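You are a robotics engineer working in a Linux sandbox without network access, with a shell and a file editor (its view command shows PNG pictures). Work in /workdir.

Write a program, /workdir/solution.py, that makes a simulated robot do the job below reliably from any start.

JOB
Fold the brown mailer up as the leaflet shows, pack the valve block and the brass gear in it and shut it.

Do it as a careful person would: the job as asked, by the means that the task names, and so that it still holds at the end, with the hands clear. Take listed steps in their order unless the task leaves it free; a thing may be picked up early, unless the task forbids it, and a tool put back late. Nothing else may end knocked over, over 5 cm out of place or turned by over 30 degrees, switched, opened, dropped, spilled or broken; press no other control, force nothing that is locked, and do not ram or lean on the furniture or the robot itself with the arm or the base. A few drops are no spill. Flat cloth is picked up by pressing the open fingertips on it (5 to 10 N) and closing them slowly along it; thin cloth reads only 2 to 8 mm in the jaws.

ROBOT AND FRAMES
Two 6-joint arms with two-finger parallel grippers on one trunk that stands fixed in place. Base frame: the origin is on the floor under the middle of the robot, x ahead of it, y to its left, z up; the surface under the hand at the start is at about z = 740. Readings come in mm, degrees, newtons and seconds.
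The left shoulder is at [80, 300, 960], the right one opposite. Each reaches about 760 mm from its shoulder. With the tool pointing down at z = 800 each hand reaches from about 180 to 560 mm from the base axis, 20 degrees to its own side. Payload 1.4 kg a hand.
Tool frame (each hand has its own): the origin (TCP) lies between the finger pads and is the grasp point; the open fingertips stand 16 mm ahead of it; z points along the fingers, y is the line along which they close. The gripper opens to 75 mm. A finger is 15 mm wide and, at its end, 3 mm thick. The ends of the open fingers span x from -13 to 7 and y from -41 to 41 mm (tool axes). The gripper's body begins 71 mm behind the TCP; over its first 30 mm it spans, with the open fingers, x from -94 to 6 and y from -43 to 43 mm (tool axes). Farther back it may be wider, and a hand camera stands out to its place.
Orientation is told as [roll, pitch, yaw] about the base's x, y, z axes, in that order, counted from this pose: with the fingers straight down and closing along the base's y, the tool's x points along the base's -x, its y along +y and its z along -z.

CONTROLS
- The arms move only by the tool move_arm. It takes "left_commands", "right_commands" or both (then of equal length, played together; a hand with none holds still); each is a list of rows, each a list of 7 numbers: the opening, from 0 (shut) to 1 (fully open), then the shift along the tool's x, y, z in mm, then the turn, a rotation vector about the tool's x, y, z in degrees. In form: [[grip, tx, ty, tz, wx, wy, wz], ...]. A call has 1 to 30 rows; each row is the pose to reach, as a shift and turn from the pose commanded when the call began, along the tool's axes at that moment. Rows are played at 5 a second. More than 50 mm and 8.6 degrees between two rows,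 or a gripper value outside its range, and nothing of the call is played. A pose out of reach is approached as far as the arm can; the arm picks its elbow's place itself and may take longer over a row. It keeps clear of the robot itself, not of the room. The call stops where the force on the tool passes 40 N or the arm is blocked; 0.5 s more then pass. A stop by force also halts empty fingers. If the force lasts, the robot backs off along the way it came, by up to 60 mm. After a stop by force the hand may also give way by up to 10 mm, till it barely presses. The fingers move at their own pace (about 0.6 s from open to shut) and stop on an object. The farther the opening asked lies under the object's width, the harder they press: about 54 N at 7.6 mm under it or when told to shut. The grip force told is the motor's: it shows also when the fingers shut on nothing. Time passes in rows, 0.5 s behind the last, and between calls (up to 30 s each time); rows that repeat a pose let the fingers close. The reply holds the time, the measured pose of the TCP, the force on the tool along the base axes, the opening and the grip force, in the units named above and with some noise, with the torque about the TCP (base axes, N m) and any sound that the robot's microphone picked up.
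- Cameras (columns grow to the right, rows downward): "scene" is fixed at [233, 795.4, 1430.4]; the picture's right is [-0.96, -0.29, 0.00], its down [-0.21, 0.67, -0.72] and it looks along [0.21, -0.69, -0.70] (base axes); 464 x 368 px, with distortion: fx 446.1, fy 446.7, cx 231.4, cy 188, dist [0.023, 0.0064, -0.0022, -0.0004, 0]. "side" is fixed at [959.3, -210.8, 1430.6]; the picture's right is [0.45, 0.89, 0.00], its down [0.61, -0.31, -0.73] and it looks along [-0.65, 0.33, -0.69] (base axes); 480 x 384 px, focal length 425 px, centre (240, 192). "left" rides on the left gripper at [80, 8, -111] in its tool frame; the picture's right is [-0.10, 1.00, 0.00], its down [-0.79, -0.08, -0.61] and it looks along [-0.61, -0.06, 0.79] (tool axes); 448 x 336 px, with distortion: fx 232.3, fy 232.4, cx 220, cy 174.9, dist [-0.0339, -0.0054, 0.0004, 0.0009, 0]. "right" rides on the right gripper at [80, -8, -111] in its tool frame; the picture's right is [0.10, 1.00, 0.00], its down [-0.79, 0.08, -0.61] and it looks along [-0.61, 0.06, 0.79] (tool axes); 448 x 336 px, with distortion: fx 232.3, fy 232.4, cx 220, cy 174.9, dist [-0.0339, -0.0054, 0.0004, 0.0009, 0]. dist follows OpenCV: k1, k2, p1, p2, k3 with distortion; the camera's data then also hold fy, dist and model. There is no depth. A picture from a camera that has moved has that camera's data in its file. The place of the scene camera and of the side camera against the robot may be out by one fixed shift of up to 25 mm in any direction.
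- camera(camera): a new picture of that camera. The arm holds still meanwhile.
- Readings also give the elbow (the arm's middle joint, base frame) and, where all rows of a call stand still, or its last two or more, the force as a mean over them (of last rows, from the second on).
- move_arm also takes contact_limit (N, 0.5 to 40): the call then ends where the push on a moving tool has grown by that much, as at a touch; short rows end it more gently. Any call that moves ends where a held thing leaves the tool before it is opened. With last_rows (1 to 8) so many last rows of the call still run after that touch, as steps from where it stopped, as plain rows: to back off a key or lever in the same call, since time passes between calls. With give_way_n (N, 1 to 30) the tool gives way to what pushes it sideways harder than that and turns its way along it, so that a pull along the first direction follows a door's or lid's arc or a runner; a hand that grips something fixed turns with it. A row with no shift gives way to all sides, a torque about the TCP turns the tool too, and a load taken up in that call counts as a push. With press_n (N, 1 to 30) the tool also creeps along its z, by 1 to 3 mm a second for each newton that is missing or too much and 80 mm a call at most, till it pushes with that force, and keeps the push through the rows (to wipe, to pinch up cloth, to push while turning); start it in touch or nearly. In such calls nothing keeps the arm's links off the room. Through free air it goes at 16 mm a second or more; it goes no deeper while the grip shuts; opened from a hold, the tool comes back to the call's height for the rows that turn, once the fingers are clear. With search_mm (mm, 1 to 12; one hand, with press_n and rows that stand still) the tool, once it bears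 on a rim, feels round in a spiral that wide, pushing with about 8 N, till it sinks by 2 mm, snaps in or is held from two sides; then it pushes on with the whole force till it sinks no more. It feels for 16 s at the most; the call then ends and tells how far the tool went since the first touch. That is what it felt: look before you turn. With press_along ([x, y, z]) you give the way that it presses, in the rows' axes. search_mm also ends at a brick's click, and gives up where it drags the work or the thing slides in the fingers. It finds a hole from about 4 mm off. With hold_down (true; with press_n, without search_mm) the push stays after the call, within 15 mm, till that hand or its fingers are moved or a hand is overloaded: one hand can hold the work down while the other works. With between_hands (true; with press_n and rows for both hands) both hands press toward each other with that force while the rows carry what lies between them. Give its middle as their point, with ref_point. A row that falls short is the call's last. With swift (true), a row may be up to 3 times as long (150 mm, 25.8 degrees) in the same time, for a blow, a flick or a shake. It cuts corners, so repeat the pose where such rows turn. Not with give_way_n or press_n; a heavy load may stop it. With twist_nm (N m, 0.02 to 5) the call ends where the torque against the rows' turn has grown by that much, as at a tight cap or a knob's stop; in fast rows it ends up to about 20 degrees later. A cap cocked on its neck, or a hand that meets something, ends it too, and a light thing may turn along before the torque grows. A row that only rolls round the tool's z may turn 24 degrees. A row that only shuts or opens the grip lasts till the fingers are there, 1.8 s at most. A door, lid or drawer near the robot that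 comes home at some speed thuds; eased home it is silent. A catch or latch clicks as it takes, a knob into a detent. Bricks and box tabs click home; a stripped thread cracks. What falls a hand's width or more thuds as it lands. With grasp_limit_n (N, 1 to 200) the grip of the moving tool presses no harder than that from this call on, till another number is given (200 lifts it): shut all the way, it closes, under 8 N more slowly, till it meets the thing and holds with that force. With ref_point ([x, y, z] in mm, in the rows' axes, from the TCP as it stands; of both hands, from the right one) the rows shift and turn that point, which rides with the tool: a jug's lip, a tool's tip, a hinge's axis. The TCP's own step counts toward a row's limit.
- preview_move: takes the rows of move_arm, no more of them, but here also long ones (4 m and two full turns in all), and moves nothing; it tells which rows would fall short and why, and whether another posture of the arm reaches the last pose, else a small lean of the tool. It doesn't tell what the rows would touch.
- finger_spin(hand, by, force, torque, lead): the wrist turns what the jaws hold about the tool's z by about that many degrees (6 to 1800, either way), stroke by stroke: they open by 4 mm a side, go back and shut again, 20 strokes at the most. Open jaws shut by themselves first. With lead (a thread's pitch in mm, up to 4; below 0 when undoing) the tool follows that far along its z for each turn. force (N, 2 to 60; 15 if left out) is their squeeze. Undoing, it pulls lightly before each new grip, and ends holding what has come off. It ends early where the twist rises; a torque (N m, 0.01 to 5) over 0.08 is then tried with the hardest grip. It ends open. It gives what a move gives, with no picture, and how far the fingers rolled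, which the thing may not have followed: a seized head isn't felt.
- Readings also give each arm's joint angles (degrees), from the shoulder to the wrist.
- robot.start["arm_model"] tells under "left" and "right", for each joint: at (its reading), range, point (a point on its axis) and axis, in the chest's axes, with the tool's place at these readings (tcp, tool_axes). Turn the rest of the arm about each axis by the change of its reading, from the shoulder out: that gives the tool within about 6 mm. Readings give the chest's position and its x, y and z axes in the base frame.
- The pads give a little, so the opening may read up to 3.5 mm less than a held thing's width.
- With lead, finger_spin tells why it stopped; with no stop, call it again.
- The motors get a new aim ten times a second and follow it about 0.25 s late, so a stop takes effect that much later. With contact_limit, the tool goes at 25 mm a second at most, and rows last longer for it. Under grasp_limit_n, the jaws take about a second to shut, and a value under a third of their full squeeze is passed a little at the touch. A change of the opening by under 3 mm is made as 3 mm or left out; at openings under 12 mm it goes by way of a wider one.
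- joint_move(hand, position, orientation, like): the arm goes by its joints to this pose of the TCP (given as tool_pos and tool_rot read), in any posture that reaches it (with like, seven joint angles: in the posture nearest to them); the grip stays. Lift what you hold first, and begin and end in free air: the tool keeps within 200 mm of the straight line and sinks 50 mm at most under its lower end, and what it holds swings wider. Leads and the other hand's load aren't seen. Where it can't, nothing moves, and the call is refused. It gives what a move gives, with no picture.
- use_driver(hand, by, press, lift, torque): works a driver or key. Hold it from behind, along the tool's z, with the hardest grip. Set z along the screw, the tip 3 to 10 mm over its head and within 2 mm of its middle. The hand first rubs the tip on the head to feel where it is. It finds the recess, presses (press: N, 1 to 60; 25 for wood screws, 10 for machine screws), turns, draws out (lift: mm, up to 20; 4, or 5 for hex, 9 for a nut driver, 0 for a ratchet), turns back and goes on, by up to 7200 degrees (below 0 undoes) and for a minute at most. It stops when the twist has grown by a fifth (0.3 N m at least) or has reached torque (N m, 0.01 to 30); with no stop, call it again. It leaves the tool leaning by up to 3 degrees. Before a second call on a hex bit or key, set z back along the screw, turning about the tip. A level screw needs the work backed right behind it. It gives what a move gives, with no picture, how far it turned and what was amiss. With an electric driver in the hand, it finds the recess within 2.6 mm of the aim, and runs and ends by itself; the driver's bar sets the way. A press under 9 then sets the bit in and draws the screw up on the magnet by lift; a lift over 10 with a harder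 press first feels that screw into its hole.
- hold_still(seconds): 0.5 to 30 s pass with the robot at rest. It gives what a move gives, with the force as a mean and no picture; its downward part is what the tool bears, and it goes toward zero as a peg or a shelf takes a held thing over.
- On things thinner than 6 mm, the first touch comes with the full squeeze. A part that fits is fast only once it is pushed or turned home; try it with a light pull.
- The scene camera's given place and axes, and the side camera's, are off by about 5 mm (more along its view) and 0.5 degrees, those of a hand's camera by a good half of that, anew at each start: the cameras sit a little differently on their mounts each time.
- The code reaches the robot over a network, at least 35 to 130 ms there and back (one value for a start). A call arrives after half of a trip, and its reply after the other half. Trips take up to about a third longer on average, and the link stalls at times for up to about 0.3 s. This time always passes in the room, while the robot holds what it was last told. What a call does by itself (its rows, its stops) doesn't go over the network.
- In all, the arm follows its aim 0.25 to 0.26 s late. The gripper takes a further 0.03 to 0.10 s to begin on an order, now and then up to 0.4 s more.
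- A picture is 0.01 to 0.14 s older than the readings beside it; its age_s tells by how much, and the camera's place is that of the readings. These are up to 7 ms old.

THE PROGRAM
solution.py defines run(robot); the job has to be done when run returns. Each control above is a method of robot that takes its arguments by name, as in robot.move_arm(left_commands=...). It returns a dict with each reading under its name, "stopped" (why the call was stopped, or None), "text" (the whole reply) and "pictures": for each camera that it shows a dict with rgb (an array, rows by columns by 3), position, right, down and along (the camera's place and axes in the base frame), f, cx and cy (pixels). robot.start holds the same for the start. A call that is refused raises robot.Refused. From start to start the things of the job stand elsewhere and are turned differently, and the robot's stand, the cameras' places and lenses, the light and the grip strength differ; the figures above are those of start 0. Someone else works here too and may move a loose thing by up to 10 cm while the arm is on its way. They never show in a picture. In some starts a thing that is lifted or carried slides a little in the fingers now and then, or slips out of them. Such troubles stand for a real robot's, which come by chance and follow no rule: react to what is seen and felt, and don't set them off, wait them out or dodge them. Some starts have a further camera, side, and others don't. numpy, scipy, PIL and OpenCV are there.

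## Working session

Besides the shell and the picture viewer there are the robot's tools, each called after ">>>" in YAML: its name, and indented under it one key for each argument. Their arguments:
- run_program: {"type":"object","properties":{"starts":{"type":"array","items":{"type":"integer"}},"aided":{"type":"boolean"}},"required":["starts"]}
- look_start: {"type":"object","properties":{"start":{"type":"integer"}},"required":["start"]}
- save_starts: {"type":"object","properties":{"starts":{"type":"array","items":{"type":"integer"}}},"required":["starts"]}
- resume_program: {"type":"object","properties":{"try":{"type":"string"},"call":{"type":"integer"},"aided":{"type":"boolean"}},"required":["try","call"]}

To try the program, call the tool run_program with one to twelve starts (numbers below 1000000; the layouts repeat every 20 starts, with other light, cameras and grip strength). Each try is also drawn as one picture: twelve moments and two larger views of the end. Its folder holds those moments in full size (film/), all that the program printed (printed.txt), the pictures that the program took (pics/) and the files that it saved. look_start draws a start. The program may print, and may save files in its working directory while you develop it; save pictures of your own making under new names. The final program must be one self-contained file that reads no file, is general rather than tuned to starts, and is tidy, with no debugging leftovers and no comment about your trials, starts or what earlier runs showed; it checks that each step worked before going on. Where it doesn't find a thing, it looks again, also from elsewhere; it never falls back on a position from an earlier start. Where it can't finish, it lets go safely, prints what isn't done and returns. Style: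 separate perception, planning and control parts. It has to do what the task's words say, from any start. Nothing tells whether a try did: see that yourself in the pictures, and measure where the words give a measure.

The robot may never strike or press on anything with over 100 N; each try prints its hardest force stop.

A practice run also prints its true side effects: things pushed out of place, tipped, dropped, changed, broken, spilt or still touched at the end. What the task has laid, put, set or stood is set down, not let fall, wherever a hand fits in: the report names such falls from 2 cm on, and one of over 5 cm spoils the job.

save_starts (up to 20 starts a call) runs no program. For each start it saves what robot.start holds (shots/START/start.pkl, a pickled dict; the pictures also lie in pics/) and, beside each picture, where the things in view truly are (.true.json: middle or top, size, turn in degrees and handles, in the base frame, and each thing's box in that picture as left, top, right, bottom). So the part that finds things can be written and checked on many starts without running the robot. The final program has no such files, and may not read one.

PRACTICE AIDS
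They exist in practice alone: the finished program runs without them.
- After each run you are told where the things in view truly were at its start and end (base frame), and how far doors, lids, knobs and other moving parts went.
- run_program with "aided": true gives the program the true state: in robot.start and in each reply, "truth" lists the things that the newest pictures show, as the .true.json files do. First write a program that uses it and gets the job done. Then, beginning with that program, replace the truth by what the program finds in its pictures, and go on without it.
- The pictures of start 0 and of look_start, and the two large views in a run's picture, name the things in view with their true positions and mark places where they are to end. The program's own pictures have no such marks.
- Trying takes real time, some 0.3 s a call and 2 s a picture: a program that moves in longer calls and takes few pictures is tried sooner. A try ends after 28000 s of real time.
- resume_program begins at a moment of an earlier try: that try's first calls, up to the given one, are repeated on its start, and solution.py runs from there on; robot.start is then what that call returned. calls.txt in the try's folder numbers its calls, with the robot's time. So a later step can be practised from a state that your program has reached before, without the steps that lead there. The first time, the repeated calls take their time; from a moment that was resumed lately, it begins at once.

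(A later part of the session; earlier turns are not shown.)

```bash
cd /workdir && cat src/e_control.py
```

```text
# ======================================================================
# Control
# ======================================================================

BRISK = dict(step=35, spin=6.5)


class Trouble(Exception):
    """A step did not go as planned."""


class Slip(Trouble):
    """The fingers lost touch with what was between them."""


class Hand:
    """One arm: what it last read and what it was last told."""

    def __init__(self, name, start):
        self.name = name
        self.model = ArmModel(start["arm_model"][name], np.array(start["chest position"]))
        self.calibration, self.card_colour = Calibration(self.model), CARD_COLOUR
        self.read(start)
        self.halt(min(self.width, OPENING))

    def read(self, reply):
        self.reading = pose(reply[f"{self.name}_tool_pos"], from_rpy(*reply[f"{self.name}_tool_rot"]))
        self.joints = np.array(reply[f"{self.name}_joint angles"])[ArmModel.JOINTS]
        self.width = reply[f"{self.name}_gripper_width"]
        self.squeeze = reply[f"{self.name}_gripper_force"]
        self.force = np.array(reply[f"{self.name}_ft_force"])
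        self.torque = np.array(reply[f"{self.name}_ft_torque"])

    def push(self, point):
        """The force with which a point of the tool pushes; the joints with least friction count most."""
        tool, points, axes = self.model.chain(self.joints)
        borne = np.cross(axes, (tool[:3, 3] - points) / 1000) @ self.force + axes @ self.torque
        levers = np.cross(axes, (apply(tool, point) - points) / 1000)
        return -np.linalg.lstsq(levers / ArmModel.DRAG[:, None], borne / ArmModel.DRAG, rcond=None)[0]

    @property
    def pose(self):
        """Where the tool truly is."""
        return self.calibration.correction(self.joints) @ self.reading

    def halt(self, opening):
        """The command now stands where the tool is."""
        self.command, self.aim = self.reading, Way(self.pose, opening)
        self.aimed_joints, self.heading = self.joints + self.calibration.offsets(self.joints), np.zeros(6)

    def command_for(self, way, slow=True):
        """The pose to command next: it makes up for calibration, friction and the force wanted."""
        goal = inverse(self.calibration.base) @ way.pose
        joints = self.model.solve(goal, self.aimed_joints)[0]
        self.heading = np.clip(self.heading + (joints - self.aimed_joints) / 0.4, -1, 1) * slow
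        lead = (self.model.FRICTION * self.heading - self.calibration.offsets(joints)
                + self.model.deflection(joints, apply(goal, way.point), way.force))
        self.aim, self.aimed_joints = way, joints
        return self.model.chain(joints + lead)[0] @ inverse(self.model.chain(joints)[0]) @ goal


class Body:
    """Moves the hands through true poses and takes pictures."""

    def __init__(self, robot):
        self.robot = robot
        self.hands = {name: Hand(name, robot.start) for name in HANDS}
        self.heard, self.table = [], None

    def __getitem__(self, name):
        return self.hands[name]

    def _take_in(self, reply):
        for hand in self.hands.values():
            hand.read(reply)
        self.heard += [str(value) for key, value in reply.items() if key == "heard" and value]

    def _rows(self, paths, step, spin):
        """Paths of equal length, cut in step into way points of one row each."""
        rows = [{name: self[name].aim for name in paths}]
        for ways in zip(*paths.values()):
            last, count = rows[-1], 1
            for name, way in zip(paths, ways):
                change = motion_vector(inverse(last[name].pose) @ way.pose)
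                count = max(count, np.linalg.norm(change[:3]) / step, np.linalg.norm(change[3:]) / spin,
                            np.linalg.norm(way.force - last[name].force) / 4)
            count = int(np.ceil(count))
            rows += [{name: last[name].toward(way, k / count) for name, way in zip(paths, ways)}
                     for k in range(1, count + 1)]
        return rows[1:]

    def _send(self, order, names, **arguments):
        try:
            reply = order(**arguments)
        except self.robot.Refused as refusal:
            raise Trouble(f"a move was refused ({refusal})") from None
        self._take_in(reply)
        for reason in filter(None, [reply["stopped"]] + [text for key, text in reply.items() if "out of reach" in key]):
            for name in names:
                self[name].halt(self[name].aim.opening)
            raise (Slip if "left the tool" in reason else Trouble)(reason)

    def follow(self, paths, step=10.0, spin=5.0, carrying=False, **options):
        """Plays a path for each hand named; step and spin limit the mm and degrees of a row."""
        rows = self._rows(paths, step, spin)
        for name in paths:
            if max(intrusion(row[name], self.table) for row in rows) > max(intrusion(self[name].aim, self.table), 0) + 1:
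                raise Trouble("there is no room for the hand")
        while rows:
            arguments, played = {}, 30
            for name in paths:
                hand, origin = self[name], inverse(self[name].command)
                arguments[f"{name}_commands"] = table = []
                for row in rows[:played]:
                    hand.command = hand.command_for(row[name])
                    grip = float(np.clip(row[name].opening / OPENING, 0, 1))
                    table.append([grip] + motion_vector(origin @ hand.command).tolist())
            try:
                self._send(self.robot.move_arm, paths, **arguments, **options)
            except Slip as slip:
                if carrying:
                    raise
                row = re.search(r"row (\d+)", str(slip))
                played = min(int(row[1]) if row else played, len(rows) - 1, played - 1)
                rows[played:] = self._rows({name: [row[name] for row in rows[played:]] for name in paths}, step, spin)
            rows = rows[played:]

    def move(self, name, *path, **options):
        self.follow({name: path}, **options)

    def wait(self, seconds=0.5):
        self._take_in(self.robot.hold_still(seconds=seconds))

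    def look(self, name):
        """A picture from one hand's camera."""
        own = self[name]
        view = View(self.robot.camera(camera=name)["pictures"][name], name, own.joints)
        view.pose = own.calibration.camera(view.joints, view.reported)
        view.balance(own.card_colour)
        for hand in self.hands.values():
            parts = [apply(hand.pose, part) for part in hand_parts(hand.width)]
            view.hide(parts[:-1] if hand is own else parts + hand.model.links(hand.joints), 6)
        return view


class Worker:
    """The motions of the job. They are planned in the frame of self.mailer, which is what was last seen."""

    def __init__(self, body):
        self.body, self.mailer = body, None
        self.holds = {}  # hand -> (what it holds by, the way point that it keeps)

    # ---- moving and holding

    def move(self, hand, *path, **options):
        """Plays a path planned in the mailer's frame; a hand that holds the mailer pushes against it."""
        paths = {hand: placed(hand, self.mailer.frame, path)}
        if OTHER[hand] in self.holds:
            hold = self.holds[OTHER[hand]][1]
            paths[OTHER[hand]] = [hold.pushing(hold.force - 0.85 * way.force * (1, 1, 0)) for way in paths[hand]]
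        self.body.follow(paths, **options)

    def travel(self, hand, *path):
        self.move(hand, *path, **BRISK)

    def here(self, hand):
        """The way point that a hand aims at, in the mailer's frame."""
        return unplaced(hand, self.mailer.frame, self.body[hand].aim).pushing((0, 0, 0))

    def post(self, hands, *ways):
        self.body.follow({hand: placed(hand, STATION, ways) for hand in hands}, **BRISK)

    def rest(self, *hands):
        away = [hand for hand in hands if not np.allclose(self.body[hand].aim.pose, placed(hand, STATION, [REST])[0].pose)]
        if away:
            self.post(away, REST)

    def keep(self, hand, by):
        self.holds[hand] = by, self.body[hand].aim

    def holding(self, hand, by):
        return hand in self.holds and self.holds[hand][0] is by

    def hold(self, hand, hold):
        """One hand presses on the card; the other is left free, at rest."""
        if not self.holding(hand, hold):
            self.free_hands()
            self.travel(hand, hold.entry, withdrawn(hold.way, 90), withdrawn(hold.way, 12))
            self.move(hand, hold.way, hold.way.pushing(-hold.force * Z))
            self.keep(hand, hold)

    def let_go(self, hand):
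        by, way = self.holds.pop(hand)[0], self.here(hand)
        if isinstance(by, Hold):
            self.move(hand, way, way.shifted(8 * Z))
            self.travel(hand, withdrawn(way.shifted(8 * Z), 90))
        else:
            self.move(hand, way, way, *[way._replace(opening=36)] * 3)
            self.travel(hand, self.here(hand).shifted((-10, 0, 35)), self.here(hand).shifted((-30, 0, 80)))

    def free_hands(self):
        for hand in list(self.holds):
            self.let_go(hand)
        self.rest(*HANDS)

    def back_off(self):
        """After a trouble: both hands stop pushing, open, draw back along their fingers and rise."""
        for hand in sorted(HANDS, key=lambda name: name in self.holds):
            self.holds.pop(hand, None)
            arm = self.body[hand]
            way = Way(arm.pose, max(arm.width, 30) if arm.width > 1.5 else 0.0)
            up = max(TABLE + 150 - way.pose[2, 3], 0)
            if up:
                back = withdrawn(way, 70).shifted(10 * Z)
                back = back.shifted(max(intrusion(back, None) + 5, 0) * X)
                for path in ([way] * 3, [back], [back.shifted(max(TABLE + 150 - back.pose[2, 3], 0) * Z)]):
                    try:
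                        self.body.move(hand, *path, step=20)
                    except Trouble:
                        continue
            self.rest(hand)

    # ---- sliding the mailer

    def drag(self, goal, spots):
        """Both hands press on the card and slide it to a frame."""
        lines = {hand: dragging(hand, self.body[hand].model, self.body.table, self.mailer.frame, goal, spots) for hand in HANDS}
        if None in lines.values():
            raise Trouble("the hands can't reach the mailer")
        self.body.follow({hand: [withdrawn(line[0], 90), withdrawn(line[0], 12)] for hand, line in lines.items()}, **BRISK)
        paths = {}
        for hand, line in lines.items():
            way_to_go = line[-1].pose[:3, 3] - line[0].pose[:3, 3]
            push = 5.5 * way_to_go / max(np.linalg.norm(way_to_go), 20) - 8 * Z
            paths[hand] = ([line[0].pushing(-8 * Z)] + [way.pushing(push) for way in line]
                           + [line[-1].pushing(push), line[-1], line[-1].shifted(10 * Z)])
        self.body.follow(paths)
        self.body.follow({hand: [withdrawn(line[-1], 100)] for hand, line in lines.items()}, **BRISK)

    def slide_box(self, hand, goal):
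        """One hand takes the front wall and slides the box to a frame."""
        self.hold_front_wall(hand, 0)
        self.body.move(hand, *[placed(hand, between(self.mailer.frame, goal, share), [on_front_wall(0)])[0] for share in (0.5, 1, 1)])
        self.mailer = Mailer(goal, self.mailer.angles)
        self.let_go(hand)

    # ---- front and back walls, ears

    def lift_edge(self, hand, flap, angle):
        """Catches the edge of a flap that lies flat, and lifts it till it stays raised."""
        self.travel(hand, flap.way(flap.length + 6, 80), flap.way(flap.length + 6, 20))
        self.move(hand, *flap.catching(), *lift_path(flap, angle), step=4)
        self.move(hand, *release_path(flap, angle))
        self.travel(hand, self.here(hand).shifted(8 * flap.outward + 60 * Z))

    def lift_by_ear_root(self, hand):
        path = ear_root_path()
        self.travel(hand, path[0].shifted((-20, 40, 40)), path[0])
        self.move(hand, *path[1:], step=6)
        self.move(hand, *slack(path[:6:-1]))
        self.travel(hand, self.here(hand).shifted((0, 40, 5)), self.here(hand).shifted((0, 80, 25)))

    def push_lid(self, hand, to):
        path = sweep(at_back_wall, self.mailer.angles["back"] - 12, to)
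        entry = slack(path)[0]
        self.travel(hand, entry.shifted((-30, 130, 40)), entry.shifted((0, 100, 0)))
        self.move(hand, entry, *path[1:], path[-1])
        self.move(hand, *slack(sweep(at_back_wall, to, sprung_back(to) - 8)))
        self.travel(hand, self.here(hand).shifted((0, 100, 0)), self.here(hand).shifted((-30, 130, 20)))

    def push_front_wall(self, hand):
        """Folds the front wall nearly onto the floor, so that it springs back to upright."""
        start = self.mailer.angles["front"]
        entry = slack([at_front_wall(start)])[0]
        self.travel(hand, entry.shifted((-10, 0, 90)), entry.shifted((-10, 0, 15)))
        self.move(hand, entry.shifted(-10 * X), entry, *sweep(at_front_wall, start, 132))
        for angle in range(136, 166, 4):
            self.move(hand, at_front_wall(angle - 2), at_front_wall(angle))
            if np.linalg.norm(self.body[hand].force) > (22 if angle > 155 else 30):
                break
        self.move(hand, *slack(sweep(at_front_wall, angle, 80)))
        self.travel(hand, self.here(hand).shifted((0, 10, 70)))

    def nudge_front_wall(self, hand):
        path = sweep(nudging_front_wall, min(self.mailer.angles["front"] - 15, 55), 96)
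        self.travel(hand, withdrawn(path[0], 90), withdrawn(path[0], 25))
        self.move(hand, *path, path[-1])
        self.move(hand, *slack(path[::-3]), withdrawn(slack(path)[1], 60))

    def fold_ear(self, hand, wall, to=170):
        def way_at(angle):
            return at_ear(wall, stands - np.interp(angle, (110, 160), (0, 10 if wall == "front" else 4)), angle)

        stands, start = self.mailer.angles[wall], self.mailer.angles[f"{hand} {wall} ear"]
        entry = slack([way_at(start)])[0]
        behind = -(18 if wall == "front" else 12) * ear_pose(wall, stands, start)[:3, 2]
        self.travel(hand, withdrawn(entry, 90).shifted(behind + 30 * Z), withdrawn(entry, 35).shifted(behind))
        self.move(hand, entry.shifted(behind), entry, *sweep(way_at, start, to), way_at(to))
        self.move(hand, *slack(sweep(way_at, to, 80)))
        self.travel(hand, withdrawn(self.here(hand), 90))

    # ---- side walls

    def hold_back_wall(self, hand):
        """Takes the back wall by its ear and turns it nearly upright."""
        start = self.mailer.angles["back"]
        entry = on_back_ear(start, 40)
        self.travel(hand, entry.shifted((-70, 0, 80)), entry.shifted((-35, 0, 40)))
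        self.move(hand, entry)
        self.move(hand, *[on_back_ear(start)] * 5, grasp_limit_n=200)
        self.turn_back_wall(hand, 76)

    def turn_back_wall(self, hand, to):
        self.move(hand, *sweep(lambda angle: on_back_ear(angle).pushing(-np.interp(angle, (40, 70), (4, 12)) * Z),
                               self.mailer.angles["back"], to))
        self.keep(hand, on_back_ear)
        self.mailer = self.mailer.folded({"back": to})

    def raise_side(self, hand):
        """Brings the side up to 105 degrees, from under it or, where it is bent further, from beside it."""
        start = sum(self.mailer.angles[f"{hand} {part}"] for part in SIDE_PARTS)
        if start < 50:
            entry = slack([at_side(8)])[0]
            self.travel(hand, withdrawn(entry, 60).shifted(40 * Z), withdrawn(entry, 35))
            self.move(hand, entry, *sweep(at_side, 8, 105))
        else:
            entry = slack([at_side(45)])[0]
            self.travel(hand, entry.shifted((0, 50, 70)), entry.shifted((0, 30, -35)))
            self.move(hand, entry.shifted((0, -30, -25)), at_side(90).shifted(-45 * Z), at_side(105).shifted(-30 * Z))

    def roll_side(self, hand):
        for start, end in ((105, 165), (165, 180), (180, 195), (195, 255)):
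            self.move(hand, *sweep(at_side, start, end))

    def seat_side(self, hand):
        """Pinches the double wall and presses it home; tells whether its tabs clicked."""
        heard = len(self.body.heard)
        for _ in range(4):
            self.move(hand, at_foot_of_side(34, 7), *[at_foot_of_side(0, 7)] * 4, *[at_foot_of_side(0)] * 3, grasp_limit_n=200, spin=2)
            if self.body[hand].width < 10.5:
                break
        self.move(hand, *[at_foot_of_side(20)] * 3, on_rim(20, 5))
        self.move(hand, *[on_rim(0, 5)] * 6, grasp_limit_n=7)
        for force in (8, 14, 18, 22):
            self.move(hand, *[on_rim(0, 0, force)] * 2)
            if np.linalg.norm(self.body[hand].force) > 30:
                break
        self.move(hand, *[on_rim(20, 0, force)] * 3)
        self.move(hand, on_rim(24), on_rim(24, 6))
        return any("click" in sound for sound in self.body.heard[heard:])

    def hold_side(self, hand):
        """Takes the finished double wall, from just over it."""
        self.move(hand, on_rim(24, 3), on_rim(24, 0, 6), *[on_rim(0, 0, 14)] * 5, grasp_limit_n=25)
        self.keep(hand, on_rim)

    # ---- items

    def take(self, item, grasp):
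        """Closes on an item and lifts it a little; tells how much higher than planned the fingers hold it."""
        hand, opening = grasp.hand, min(item.width + 28, OPENING)
        self.body.move(hand, withdrawn(grasp.way(opening), 35), step=25)
        self.body.move(hand, *[grasp.way(opening)] * 2)
        if (apply(self.body[hand].pose, TIP) - apply(self.body[hand].aim.pose, TIP))[2] > 7:
            raise Trouble(f"a finger came down on the {item.name}")
        self.body.move(hand, *[grasp.way(0)] * 6, grasp_limit_n=200)
        higher = (apply(self.body[hand].pose, TIP) - apply(self.body[hand].aim.pose, TIP))[2]
        self.carry(item, hand)
        self.carry(item, hand, grasp.way(0, 22))
        return higher

    def carry(self, item, hand, *path, step=20):
        if path:
            self.body.move(hand, *path, step=step, carrying=True)
        if abs(self.body[hand].width - item.width + 1.5) > 5:
            raise Slip(f"the {item.name} is not in the fingers")

    def set_down(self, item, hand, way):
        self.carry(item, hand, way.shifted(8 * Z), way, way.pushing(-2 * Z), step=10)
        free = way._replace(opening=item.width + 12)
        self.body.move(hand, *[free] * 4, free.shifted(25 * Z))
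        self.body.move(hand, withdrawn(free.shifted(25 * Z), 100), **BRISK)

    def put_aside(self, item, grasp, parking):
        higher = self.take(item, grasp)
        self.carry(item, grasp.hand, parking.way(0, 22))
        self.set_down(item, grasp.hand, parking.way(0, higher))

    def put_in(self, item, grasp):
        hand, frame = grasp.hand, self.mailer.frame
        down = grasp._replace(frame=frame @ pose((*item.spot, CARD))).way(0, self.take(item, grasp))
        u, out = frame[:3, 0], SIDE[hand] * frame[:3, 1]
        beside = down.shifted(-60 * u + (205 - SIDE[hand] * item.spot[1]) * out)
        self.carry(item, hand, beside.shifted(25 * Z))
        self.carry(item, hand, beside.shifted(88 * Z), down.shifted(-50 * u + 88 * Z), down.shifted(-6 * u + 84 * Z))
        self.carry(item, hand, down.shifted(-3 * u + 40 * Z), step=10)
        self.set_down(item, hand, down)

    # ---- wings, tuck and lid

    def hold_front_wall(self, hand, force=15):
        entry = on_front_wall(36)
        self.travel(hand, entry.shifted((-10, 30, 85)), entry.shifted((0, 0, 45)))
        self.move(hand, entry, *[on_front_wall(0)] * 5, on_front_wall(0).pushing(-force * Z), grasp_limit_n=200)
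        self.keep(hand, on_front_wall)
        if self.body[hand].width < 1:
            raise Trouble("the fingers missed the front wall")

    def fold_wing(self, hand):
        start = self.mailer.angles[f"{hand} wing"]
        entry = slack([at_wing(start)])[0]
        behind = -10 * lid_panel("left wing", wing=start)[:3, 2]
        self.travel(hand, entry.shifted(behind + (-40, 130, 60)), entry.shifted(behind + (0, 55, 15)))
        self.move(hand, entry.shifted(behind), entry, *sweep(at_wing, start, 90))
        self.move(hand, *sweep(at_wing, 90, 170), *[at_wing(170)] * 2, grasp_limit_n=25)
        self.move(hand, *slack(sweep(at_wing, 170, 75, 16)))
        self.travel(hand, self.here(hand).shifted((0, 70, 25)))

    def bend_tuck(self, hand):
        start = max(self.mailer.angles["tuck"], 0)
        entry = on_tuck(start, 44).shifted(20 * X)
        self.travel(hand, withdrawn(entry, 55).shifted((-30, 30, 0)), withdrawn(entry, 45))
        self.move(hand, entry, *[on_tuck(start)] * 5, grasp_limit_n=200)
        self.move(hand, *sweep(lambda angle: on_tuck(angle).pushing((min(angle / 6, 2), 0, -8)), start, 72))
        self.move(hand, *sweep(lambda angle: on_tuck(angle, 22).pushing((2, 0, -5.5)), 72, 100))
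        self.move(hand, *sweep(lambda angle: on_tuck(angle, 22), 100, 72), on_tuck(55, 34))
        self.travel(hand, withdrawn(self.here(hand), 50))

    def crease_lid(self, hand):
        entry = over_tuck(-40)
        self.travel(hand, entry.shifted((-40, 30, 35)), entry.shifted(15 * Z))
        self.move(hand, *sweep(over_tuck, -40, JAW_DEPTH))
        self.move(hand, *sweep(carrying_lid, 0, 52, 5))
        self.move(hand, *sweep(lambda angle: carrying_lid(angle, 40, 1), 52, 34), *[carrying_lid(34, 68, 0)] * 3)
        self.travel(hand, withdrawn(self.here(hand), 80))

    def shut_lid(self, hand):
        """Steers the tuck in behind the front wall, then presses the lid down."""
        lid, tuck = self.mailer.angles["lid"], self.mailer.angles["tuck"]
        entry = astride_lid(lid, tuck)
        self.travel(hand, entry.shifted((-20, 60, 70)), entry.shifted(45 * Z), entry.shifted(20 * Z))
        self.move(hand, entry, *[astride_lid(*stage) for stage in ((35, 88, 2), (44, 96, 3)) if stage[0] > lid])
        self.move(hand, astride_lid(max(lid, 47), 112, 3), astride_lid(max(lid, 50), 128, 4))
        for angle in (60, 68):
            self.move(hand, astride_lid(max(lid, angle - 4), 128, 5), astride_lid(max(lid, angle), 126, 6))
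        self.move(hand, astride_lid(70, 100, 7), on_lid(72, 5, 65, 7), on_lid(76, -8, OPENING, 7), on_lid(80, -8, OPENING, 7))
        self.press_lid(hand)

    def press_lid(self, hand):
        for force in (8, 14):
            self.move(hand, *[on_lid(90, -8, OPENING, force)] * 3)
        self.move(hand, self.here(hand), self.here(hand).shifted(30 * Z), step=4)
        self.travel(hand, withdrawn(self.here(hand), 110))
```

```bash
cd /workdir && cat src/d_planning.py
```

```text
# ======================================================================
# Planning: tool poses for the left hand in the mailer's frame; the right hand mirrors them
# ======================================================================

MIRROR = np.diag([1.0, -1.0, 1.0, 1.0])


def attitude(lean, swing=0.0, spin=0.0):
    """The hand leans outward by lean, that lean is swung toward the robot, and the hand spins about its fingers."""
    return turn(Z, swing) @ turn(X, -lean) @ from_rpy(0, 0, spin)


class Way(NamedTuple):
    """A way point: the tool's pose, the opening, and the force with which a point of the tool pushes."""
    pose: np.ndarray
    opening: float
    force: np.ndarray = np.zeros(3)
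    point: np.ndarray = TIP

    def shifted(self, shift):
        return self._replace(pose=pose(shift) @ self.pose)

    def pushing(self, force):
        return self._replace(force=np.array(force, float))

    def toward(self, other, share):
        rot = between(self.pose, other.pose, share)[:3, :3]
        opening, force, point, place = (a + share * (b - a) for a, b in zip(
            (*self[1:], apply(self.pose, self.point)), (*other[1:], apply(other.pose, other.point))))
        return Way(pose(place - rot @ point, rot), opening, force, point)


def fingertip_at(place, rot, opening=0.0, finger=1):
    """The way point that puts the inner edge of one fingertip at a place."""
    point = TIP + finger * opening / 2 * Y
    return Way(pose(np.array(place, float) - rot @ point, rot), opening, point=point)


def placed(hand, frame, path):
    """A path planned for the left hand, for this hand in the base frame."""
    flip = np.eye(4) if hand == "left" else MIRROR
    return [Way(frame @ flip @ way.pose @ flip, way.opening, (frame @ flip)[:3, :3] @ way.force, apply(flip, way.point))
            for way in path]


def unplaced(hand, frame, way):
    """The reverse of placed, for one way point."""
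    flip = np.eye(4) if hand == "left" else MIRROR
    return placed(hand, flip @ inverse(frame) @ flip, [way])[0]


def withdrawn(way, distance):
    """A way point drawn back along the fingers."""
    return way.shifted(-distance * way.pose[:3, 2])


CREASE_MOMENT = 1.95  # N mm for each mm of a crease's length
ABOVE_TABLE = 2.0


def finger_attitude(heading, tilt, lean):
    """The fingers close along a heading; the hand leans along it, and tilts across it to its camera's side."""
    return turn(Z, heading) @ turn(X, -lean) @ turn(Y, -tilt) @ from_rpy(0, 0, 0)


class Flap(NamedTuple):
    """A flap that lies flat and is lifted by its edge with the inner face of one open finger."""
    hinge: np.ndarray
    outward: np.ndarray
    length: float
    moment: float
    thrust: float
    rot: np.ndarray
    finger: int

    def way(self, reach, height, push=(0, 0), across=0.0, rot=None, opening=OPENING):
        place = self.hinge + reach * self.outward + height * Z + across * Y
        way = fingertip_at(place, self.rot if rot is None else rot, opening, self.finger)
        return way.pushing(push[0] * self.outward + push[1] * Z)

    def catching(self):
        """Down beside the edge and against it; the finger stays on the table till it bears on the edge."""
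        beside, thrust = self.length + 6, min(self.thrust, 9)
        return [self.way(beside, 10), self.way(beside, ABOVE_TABLE, (0, -4)),
                self.way(self.length, ABOVE_TABLE, (-thrust, -5)), self.way(self.length, ABOVE_TABLE, (-thrust, -3)),
                self.way(self.length, ABOVE_TABLE, (-thrust, -1)), self.way(self.length, ABOVE_TABLE, (-thrust, 0)),
                self.way(self.length, ABOVE_TABLE + 1, (-self.thrust, 0))]

    def on_edge(self, angle, share=1.0):
        """The fingertip bears on the edge, along the flap; friction carries the flap."""
        along, across = share * self.thrust, share * min(1, angle / 13) * self.moment / self.length
        push = -along * cos(angle) - across * sin(angle), across * cos(angle) - along * sin(angle)
        return self.way(self.length * cos(angle), ABOVE_TABLE + self.length * sin(angle), push)

    def on_pad(self, angle, **more):
        """The edge of the raised flap lies against the finger's pad."""
        across = self.moment / self.length
        along = np.interp(angle, (25, 60), (1.2, 0)) * across
        push = -along * cos(angle) - across * sin(angle), across * cos(angle) - along * sin(angle)
        return self.way(self.length * cos(angle) + CARD / 2 * sin(angle), self.length * sin(angle) - 16, push, **more)

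    def on_face(self, angle, lever, moment, **more):
        force = moment / lever
        return self.way(lever * cos(angle) + CARD / 2 * sin(angle), CARD / 2 * (1 - cos(angle)) + lever * sin(angle),
                        (-force * sin(angle), force * cos(angle)), **more)


WALL_MOMENT = CREASE_MOMENT * 2 * EAR_HINGE
FRONT = Flap(np.array([-HALF_DEPTH, 24, 0]), -X, WALL, WALL_MOMENT, 10, finger_attitude(-90, 15, -5), -1)
BACK_EAR = Flap(np.array([83, EAR_HINGE, 0]), Y, EAR, CREASE_MOMENT * 58, 8, finger_attitude(0, 12, 6), 1)
SIDE_WALL = Flap(np.array([0, HALF_WIDTH, 0]), Y, 129.8, CREASE_MOMENT * 115, 5, finger_attitude(0, 25, 5), 1)


def holding(u, v, tilt=35.0, back=8.0):
    """Shut fingertips on the card; the hand is narrow along u."""
    return fingertip_at((u, v, CARD + 5 * sin(tilt) + 3 * sin(back)), finger_attitude(-90, tilt, -back))


class Hold(NamedTuple):
    """Shut fingertips press on the card; the hand comes in from a way point."""
    way: Way
    force: float
    back: float = 90.0
    aside: tuple = (0, 0, 0)

    @property
    def entry(self):
        return withdrawn(self.way, self.back).shifted(self.aside)


HOLD_FOR_BACK = Hold(holding(15, 15, 35, 22), 18)
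HOLD_FOR_FRONT = Hold(holding(36, -8, 35, -20), 16, 90, (-30, 0, 20))
HOLD_ASIDE = Hold(fingertip_at((0, 42, CARD + 2.5), finger_attitude(0, 18, 14)), 14, 120, (0, 30, 0))
HOLD_OUTSIDE = Hold(fingertip_at((15, 151, CARD + 2.5), finger_attitude(0, 10, 26)), 16)


def _posts(*posts):
    return [Way(pose(place, finger_attitude(*angles)), 0.0) for place, angles in posts]


STATION = pose((370, 0, TABLE))  # the frame of the poses that don't depend on where the mailer lies
REST, *LOOKOUTS = _posts(((-60, 300, 200), (-45, 10, 0)), ((15, 220, 215), (-26, 7, 0)), ((-40, 260, 205), (-122, 8, 11)))
SURVEY = _posts(((-25, 205, 130), (-100, 25, -35)), ((55, 0, 120), (-90, 10, 5)), ((15, 140, 130), (-40, 40, 60)),
                ((-50, 40, 175), (55, -10, 50)), ((-65, 30, 155), (40, 30, 5)), ((45, 95, 100), (45, 35, -5)),
                ((40, 75, 135), (55, -20, -5)))
SEARCH = _posts(((30, 370, 215), (0, 10, 0)), ((110, 340, 200), (5, 28, 0)), ((-60, 380, 220), (0, -8, 0)),
                ((100, 170, 210), (-10, 22, 0)))
SHELF_FRONT, SHELF_TOP = 175.0, 865.0


def intrusion(way, table):
    """How far a hand would reach into the robot's own shelf, or past the free top of the table, where the leaflet leans."""
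    x, y, z = apply(way.pose, np.vstack(hand_parts(way.opening) + [CAMERA_STICK])).T
    depth = np.minimum(SHELF_FRONT - x, SHELF_TOP - z)
    if table:
        depth = np.maximum(depth, np.minimum(x - 0.4 * (z - TABLE) - table.far, 320 - np.abs(y)))
    return depth.max()


def feasible(arm, table, path):
    """Whether an arm reaches these way points with room to spare."""
    joints = arm.middle
    for way in path:
        joints, miss = arm.solve(way.pose, joints)
        if miss > 0.5 or np.abs(joints[:, None] - arm.range).min() < 4 or intrusion(way, table) > -6:
            return False
        if np.linalg.norm(arm.chain(joints)[1][3] - arm.points[1]) > arm.stretch - 8:
            return False
    return True


def dragging(hand, arm, table, start, goal, spots):
    """Way points of a fingertip that stays on one of these spots of the card while that slides to a goal."""
    frames = [between(start, goal, share) for share in np.linspace(0, 1, 5)]
    for u, v in spots:
        places = [apply(frame, (u, SIDE[hand] * v, 0)) for frame in frames]
        for angles in ((15, 0, 15), (-45, 10, 10), (-90, 15, 0)):
            tip = fingertip_at((0, 0, CARD + 0.5), finger_attitude(*angles))
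            path = [placed(hand, pose(place), [tip])[0] for place in places]
            if all(table.bears(place, 12) for place in places) and feasible(arm, table, [withdrawn(path[0], 90)] + path):
                return path
    return None


class Grasp(NamedTuple):
    """The fingers reach down the sides of an item; they close along y of the frame."""
    hand: str
    frame: np.ndarray
    tilt: float
    lean: float

    def way(self, opening, height=0.0):
        place = 2 * self.tilt / PACKING_TILT, 0, 5.5 + height + max(opening, 36) / 2 * abs(sin(self.lean))
        return placed(self.hand, self.frame, [fingertip_at(place, finger_attitude(0, self.tilt, self.lean), opening, 0)])[0]

    def reachable(self, arm, table):
        return feasible(arm, table, [withdrawn(self.way(OPENING), HOVER), self.way(OPENING), self.way(0, 25)])


PACKING_TILT, HOVER = 35.0, 120.0
CLEARING = 355.0  # how far to either side the hands pass low over the table while they fold


def grasps(hand, item, frame):
    """Ways to take an item, the best first."""
    turns = np.arange(-120, 76, 15) if item.round else wrap(SIDE[hand] * yaw_of(frame) + np.array([0, 180]))
    options = [(abs(heading + 10) / 60 + abs(tilt - PACKING_TILT) / 4 + abs(lean) / 3, heading, tilt, lean)
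               for heading in turns if -140 < heading < 95 for tilt in (PACKING_TILT, 45, 20, 5) for lean in (0, -7, 7, -13, 13)]
    return [Grasp(hand, on_table(*frame[:2, 3], SIDE[hand] * heading, TABLE), tilt, lean) for _, heading, tilt, lean in sorted(options)]


def gap_to_blank(point, start, goal):
    """How near the flat blank comes to a point while it slides from one frame to another."""
    spots = np.array([apply(inverse(between(start, goal, share)), point) for share in np.linspace(0, 1, 12)])
    return 0.0 if (panel_at(spots) >= 0).any() else np.linalg.norm((spots[:, None] - EDGE_POINT)[..., :2], axis=2).min()


def out_of_the_way(item, frame, start, goal):
    return np.abs(apply(frame, item.corners)[:, 1]).min() > CLEARING and gap_to_blank(frame[:3, 3], start, goal) > item.radius + 12


def parking_places(hand, item, table, start, goal):
    """Frames where an item can wait while the mailer is folded, the best first."""
    frames = [on_table(x, SIDE[hand] * y, 0, TABLE) for y in (395, 430, 465, 500) for x in (430, 480, 380, 530, 330)]
    return [frame for frame in frames if table.bears(frame[:3, 3], item.radius + 15) and out_of_the_way(item, frame, start, goal)]


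def lift_path(flap, angle):
    """From the caught edge up to an angle."""
    return [flap.on_edge(a) for a in np.linspace(0, angle, int(angle // 6) + 1)[1:]]


def sprung_back(angle):
    """Where a crease comes to rest after it was folded to an angle."""
    return 0.57 * (angle - 12)


def release_path(flap, angle):
    """Back down to where the flap rests, and off its edge."""
    rest = sprung_back(angle)
    back = [flap.on_edge(a, share) for a, share in zip(np.linspace(angle, rest, 4), (0.7, 0.5, 0.3, 0))]
    return back + [back[-1].shifted(10 * flap.outward + 3 * Z)]


def wall_moment(angle):
    """What it takes to hold a wall at an angle; near the floor its ears press on the side walls."""
    return np.interp(angle, (0, 13, 133, 146), (0, 1, 1, 2.5)) * WALL_MOMENT


def sweep(way_at, start, end, step=8):
    return [way_at(a) for a in np.linspace(start, end, int(abs(end - start) // step) + 2)]


def slack(path):
    return [way.pushing((0, 0, 0)) for way in path]


def behind_back_wall(angle, lever, v, gap):
    """A place outside the back wall, or the lid that goes on from it, and the push that holds the wall there."""
    bend = min(angle, 13) * max(0, 1 - WALL / lever)
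    outward = np.array([sin(angle + bend), 0, -cos(angle + bend)])
    top = np.array([HALF_DEPTH + WALL * cos(angle), v, CARD / 2 + WALL * sin(angle)])
    place = top + (lever - WALL) * np.cross(outward, Y) + (CARD / 2 + gap) * outward
    return place, -outward * wall_moment(angle) / lever


def ear_root_path():
    """One open finger slides in under the raised ear, wedges it up and lifts the back wall by the ear's root."""
    flat, steep, thrust = attitude(62, 10), attitude(38, 5), np.array([0, -6, 0])
    path = [fingertip_at((u, v, z), flat, OPENING) for u, v, z in ((95, 165, 50), (97, 152, 9), (104, 112, 5))]
    path += [fingertip_at((106, v, 3), rot, OPENING).pushing(thrust * k) for v, rot, k in ((103, flat, 0.5), (98, steep, 1))]
    for angle in (0, 6, 13, 22, 32, 42, 52):
        place, push = behind_back_wall(angle, 49.5, 98, -3)
        path.append(fingertip_at(place, turn(Y, -0.8 * angle) @ steep, OPENING).pushing(push + thrust))
    return path


def at_back_wall(angle):
    """Shut fingers carry the lid's far end over, and move down to the wall for the last of the way."""
    share = np.interp(angle, (80, 115), (0, 1))
    rot = between(pose(rot=attitude(72, 10)), pose(rot=finger_attitude(-90, 42, 5)), share)[:3, :3]
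    place, push = behind_back_wall(angle, np.interp(angle, (95, 115, 138), (176, 125, 66)), 84 - 20 * share, 7 - 3.5 * share)
    point = TIP - 24 * (1 - share) * Z
    return Way(pose(place - rot @ point, rot), 0.0, push, point)


def at_front_wall(angle):
    """The near finger pushes the wall over; the wall's top passes between the fingers."""
    rot = finger_attitude(-90, np.interp(angle, (40, 80), (15, 35)), -np.interp(angle, (100, 150), (5, 10)))
    more = dict(rot=rot, across=np.interp(angle, (70, 130), (0, 22)), opening=np.interp(angle, (45, 100), (OPENING, 24)))
    return FRONT.on_pad(angle, **more) if angle < 85 else FRONT.on_face(angle, np.interp(angle, (110, 140), (45, 50)), 0.7 * WALL_MOMENT, **more)


def nudging_front_wall(angle):
    return FRONT.on_face(angle, 50, 0.3 * WALL_MOMENT, rot=finger_attitude(-90, 38, -25), across=36, opening=0).shifted(-3 * X)


def ear_pose(wall, wall_angle, angle):
    return Mailer(np.eye(4), {wall: wall_angle, f"left {wall} ear": angle}).panel_poses()[f"left {wall} ear"]


def at_ear(wall, wall_angle, angle):
    """Shut fingers on the outer face of the left ear of the front or back wall."""
    panel, lever = ear_pose(wall, wall_angle, angle), 40
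    if wall == "front":
        u, gap = -HALF_DEPTH - np.interp(angle, (60, 120), (12, 20)), 5.5
        rot = finger_attitude(-90, np.interp(angle, (60, 130), (42, 38)), np.interp(angle, (0, 150), (-8, 8)))
    else:
        u, gap = HALF_DEPTH + np.interp(angle, (20, 90), (36, 25)), 4
        rot = finger_attitude(0, np.interp(angle, (20, 100), (12, 32)), np.interp(angle, (10, 90, 150), (62, 30, 25)))
    place = apply(panel, (u, EAR_HINGE + lever, -gap))
    return fingertip_at(place, rot).pushing(panel[:3, 2] * CREASE_MOMENT * 58 / lever)


def on_back_ear(wall_angle, opening=0.0):
    """The fingers take the back wall's ear by its faces and turn with the wall."""
    place = apply(ear_pose("back", wall_angle, 90), (HALF_DEPTH + 33, EAR_HINGE + 37, CARD / 2))
    return fingertip_at(place, finger_attitude(0, wall_angle - 45, 0), opening, 0)


def at_side(angle):
    """Up to 90 degrees the side rises as one; from there to 270 the inner wall rolls over, ending between the fingers."""
    bend = max(angle - 90, 0)
    angles = {"left outer": min(angle, 90), "left rim": min(bend, 90), "left inner": max(bend - 90, 0)}
    panel = Mailer(np.eye(4), angles).panel_poses()["left inner"]
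    lever = np.interp(angle, (40, 90), (45, 34))
    rot = finger_attitude(0, np.interp(angle, (10, 70, 150), (12, 30, 38)), np.interp(angle, (10, 90, 180, 250), (62, 22, 18, 0)))
    place = apply(panel, (0, 168.1 + lever, -np.interp(angle, (90, 180, 230), (5, 3, 0))))
    across = (HALF_WIDTH + CARD / 2 - place[1]) / rot[1, 1]
    opening = np.interp(angle, (90, 130), (0, 60)) if angle < 180 else min(60, across + 2)
    force = CREASE_MOMENT * 112 / (lever + np.interp(angle, (90, 105), (70, 3))) * panel[:3, 2]
    if angle > 180:
        force[1] = -np.interp(angle, (180, 240), (0, 2))
    return fingertip_at(place, rot, opening, -1).pushing(force)


def on_rim(opening, height=0.0, force=0.0):
    """The fingers straddle the double wall, and the palm lies over its top."""
    rot = finger_attitude(0, 43, 0)
    return Way(pose(np.array([-30, 94.5, 68 + height]) - rot @ PALM, rot), opening, -force * Z, PALM)


def at_foot_of_side(opening, lean=0.0):
    """The fingertips straddle the double wall just over the floor."""
    return fingertip_at((0, 100.5 - max(opening, 12) / 2 + 3 * (opening > 0), 9.5), finger_attitude(0, 28, lean), opening, 0)


def lid_panel(name, lid=0.0, tuck=0.0, wing=0.0):
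    return Mailer(np.eye(4), {"back": 90, "lid": lid, "tuck": tuck, "left wing": wing}).panel_poses()[name]


LID_ROOT, LID_END = HALF_DEPTH + WALL, HALF_DEPTH + WALL + LID


def on_front_wall(opening):
    return fingertip_at((-HALF_DEPTH, 25, 38), finger_attitude(-90, 30, 0), opening, 0)


def at_wing(angle):
    """The near finger pushes the wing round; the far one comes up behind the lid and bears against it."""
    panel, lever = lid_panel("left wing", wing=angle), 36
    rot = finger_attitude(-90, np.interp(angle, (0, 60, 115), (52, 58, 76)), 0)
    place = apply(panel, (LID_ROOT + 50, HALF_LID + lever, -np.interp(angle, (0, 90), (5, 0))))
    opening = min(60, HALF_DEPTH + CARD / 2 + np.interp(angle, (105, 135), (14, 0)) - place[0])
    force = CREASE_MOMENT * 100 / lever * panel[:3, 2]
    force[0] = min(force[0], 0)
    return fingertip_at(place, rot, opening, -1).pushing(force * np.interp(angle, (130, 165), (1, 0)))


def on_tuck(angle, opening=0.0):
    """The fingers take the tuck by its faces and turn with it; opened, the upper one pushes it on."""
    place = apply(lid_panel("tuck", tuck=angle), (LID_END + 41, 25, 0 if opening else CARD / 2))
    return fingertip_at(place, finger_attitude(-90, 45, -min(angle, 72)), opening, 1)


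JAW_DEPTH = 45.0


def over_tuck(depth):
    """The jaws go down over the lid and narrow, so that the near finger folds the tuck in between them."""
    far, near = np.interp(depth, (8, 32), (22, 2)), np.interp(depth, (-26, 0, 20, JAW_DEPTH), (-39, -45, -43, -38))
    place, opening = (HALF_DEPTH + CARD / 2 + far, 20, WALL + LID + 3 - depth), far - near
    force = np.interp(depth, (-25, 0, 25), (0, 4, 4)) * np.array([0.15, 0, -1])
    return fingertip_at(place, finger_attitude(-90, 35, 0), opening, 1).pushing(force)


def carrying_lid(angle, opening=40.0, force=4.0):
    """Lid and tuck lie between the jaws and turn with the hand; the far pad bears on the lid's end."""
    lean = angle + min(angle / 2, 4)
    place = apply(lid_panel("lid", lid=angle), (LID_END + CARD / 2, 20, 0)) + JAW_DEPTH * np.array([sin(lean), 0, -cos(lean)])
    return fingertip_at(place, finger_attitude(-90, 35, -lean), opening, 1).pushing(-force * Z)


def astride_lid(lid, tuck, force=0.0):
    """One fingertip stands on the tuck and, once the hand may lean, one on the lid; each stays on its spot."""
    near = apply(lid_panel("tuck", lid=lid, tuck=tuck), (LID_END + 35, 20, 0))
    span = apply(lid_panel("lid", lid=lid), (LID_END - 42, 20, 0)) - near
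    rot = finger_attitude(-90, 28, -max(np.degrees(np.arctan2(span[2], span[0])), 0))
    return fingertip_at(near - 2.5 * rot[:, 2], rot, np.linalg.norm(span), -1).pushing(-force * Z)


def on_lid(lid, lean, opening, force):
    """The far fingertip presses on the lid."""
    place = apply(lid_panel("lid", lid=lid), (LID_END - 42, 20, -2.5))
    return fingertip_at(place, finger_attitude(-90, 28, -lean), opening, 1).pushing(-force * Z)
```

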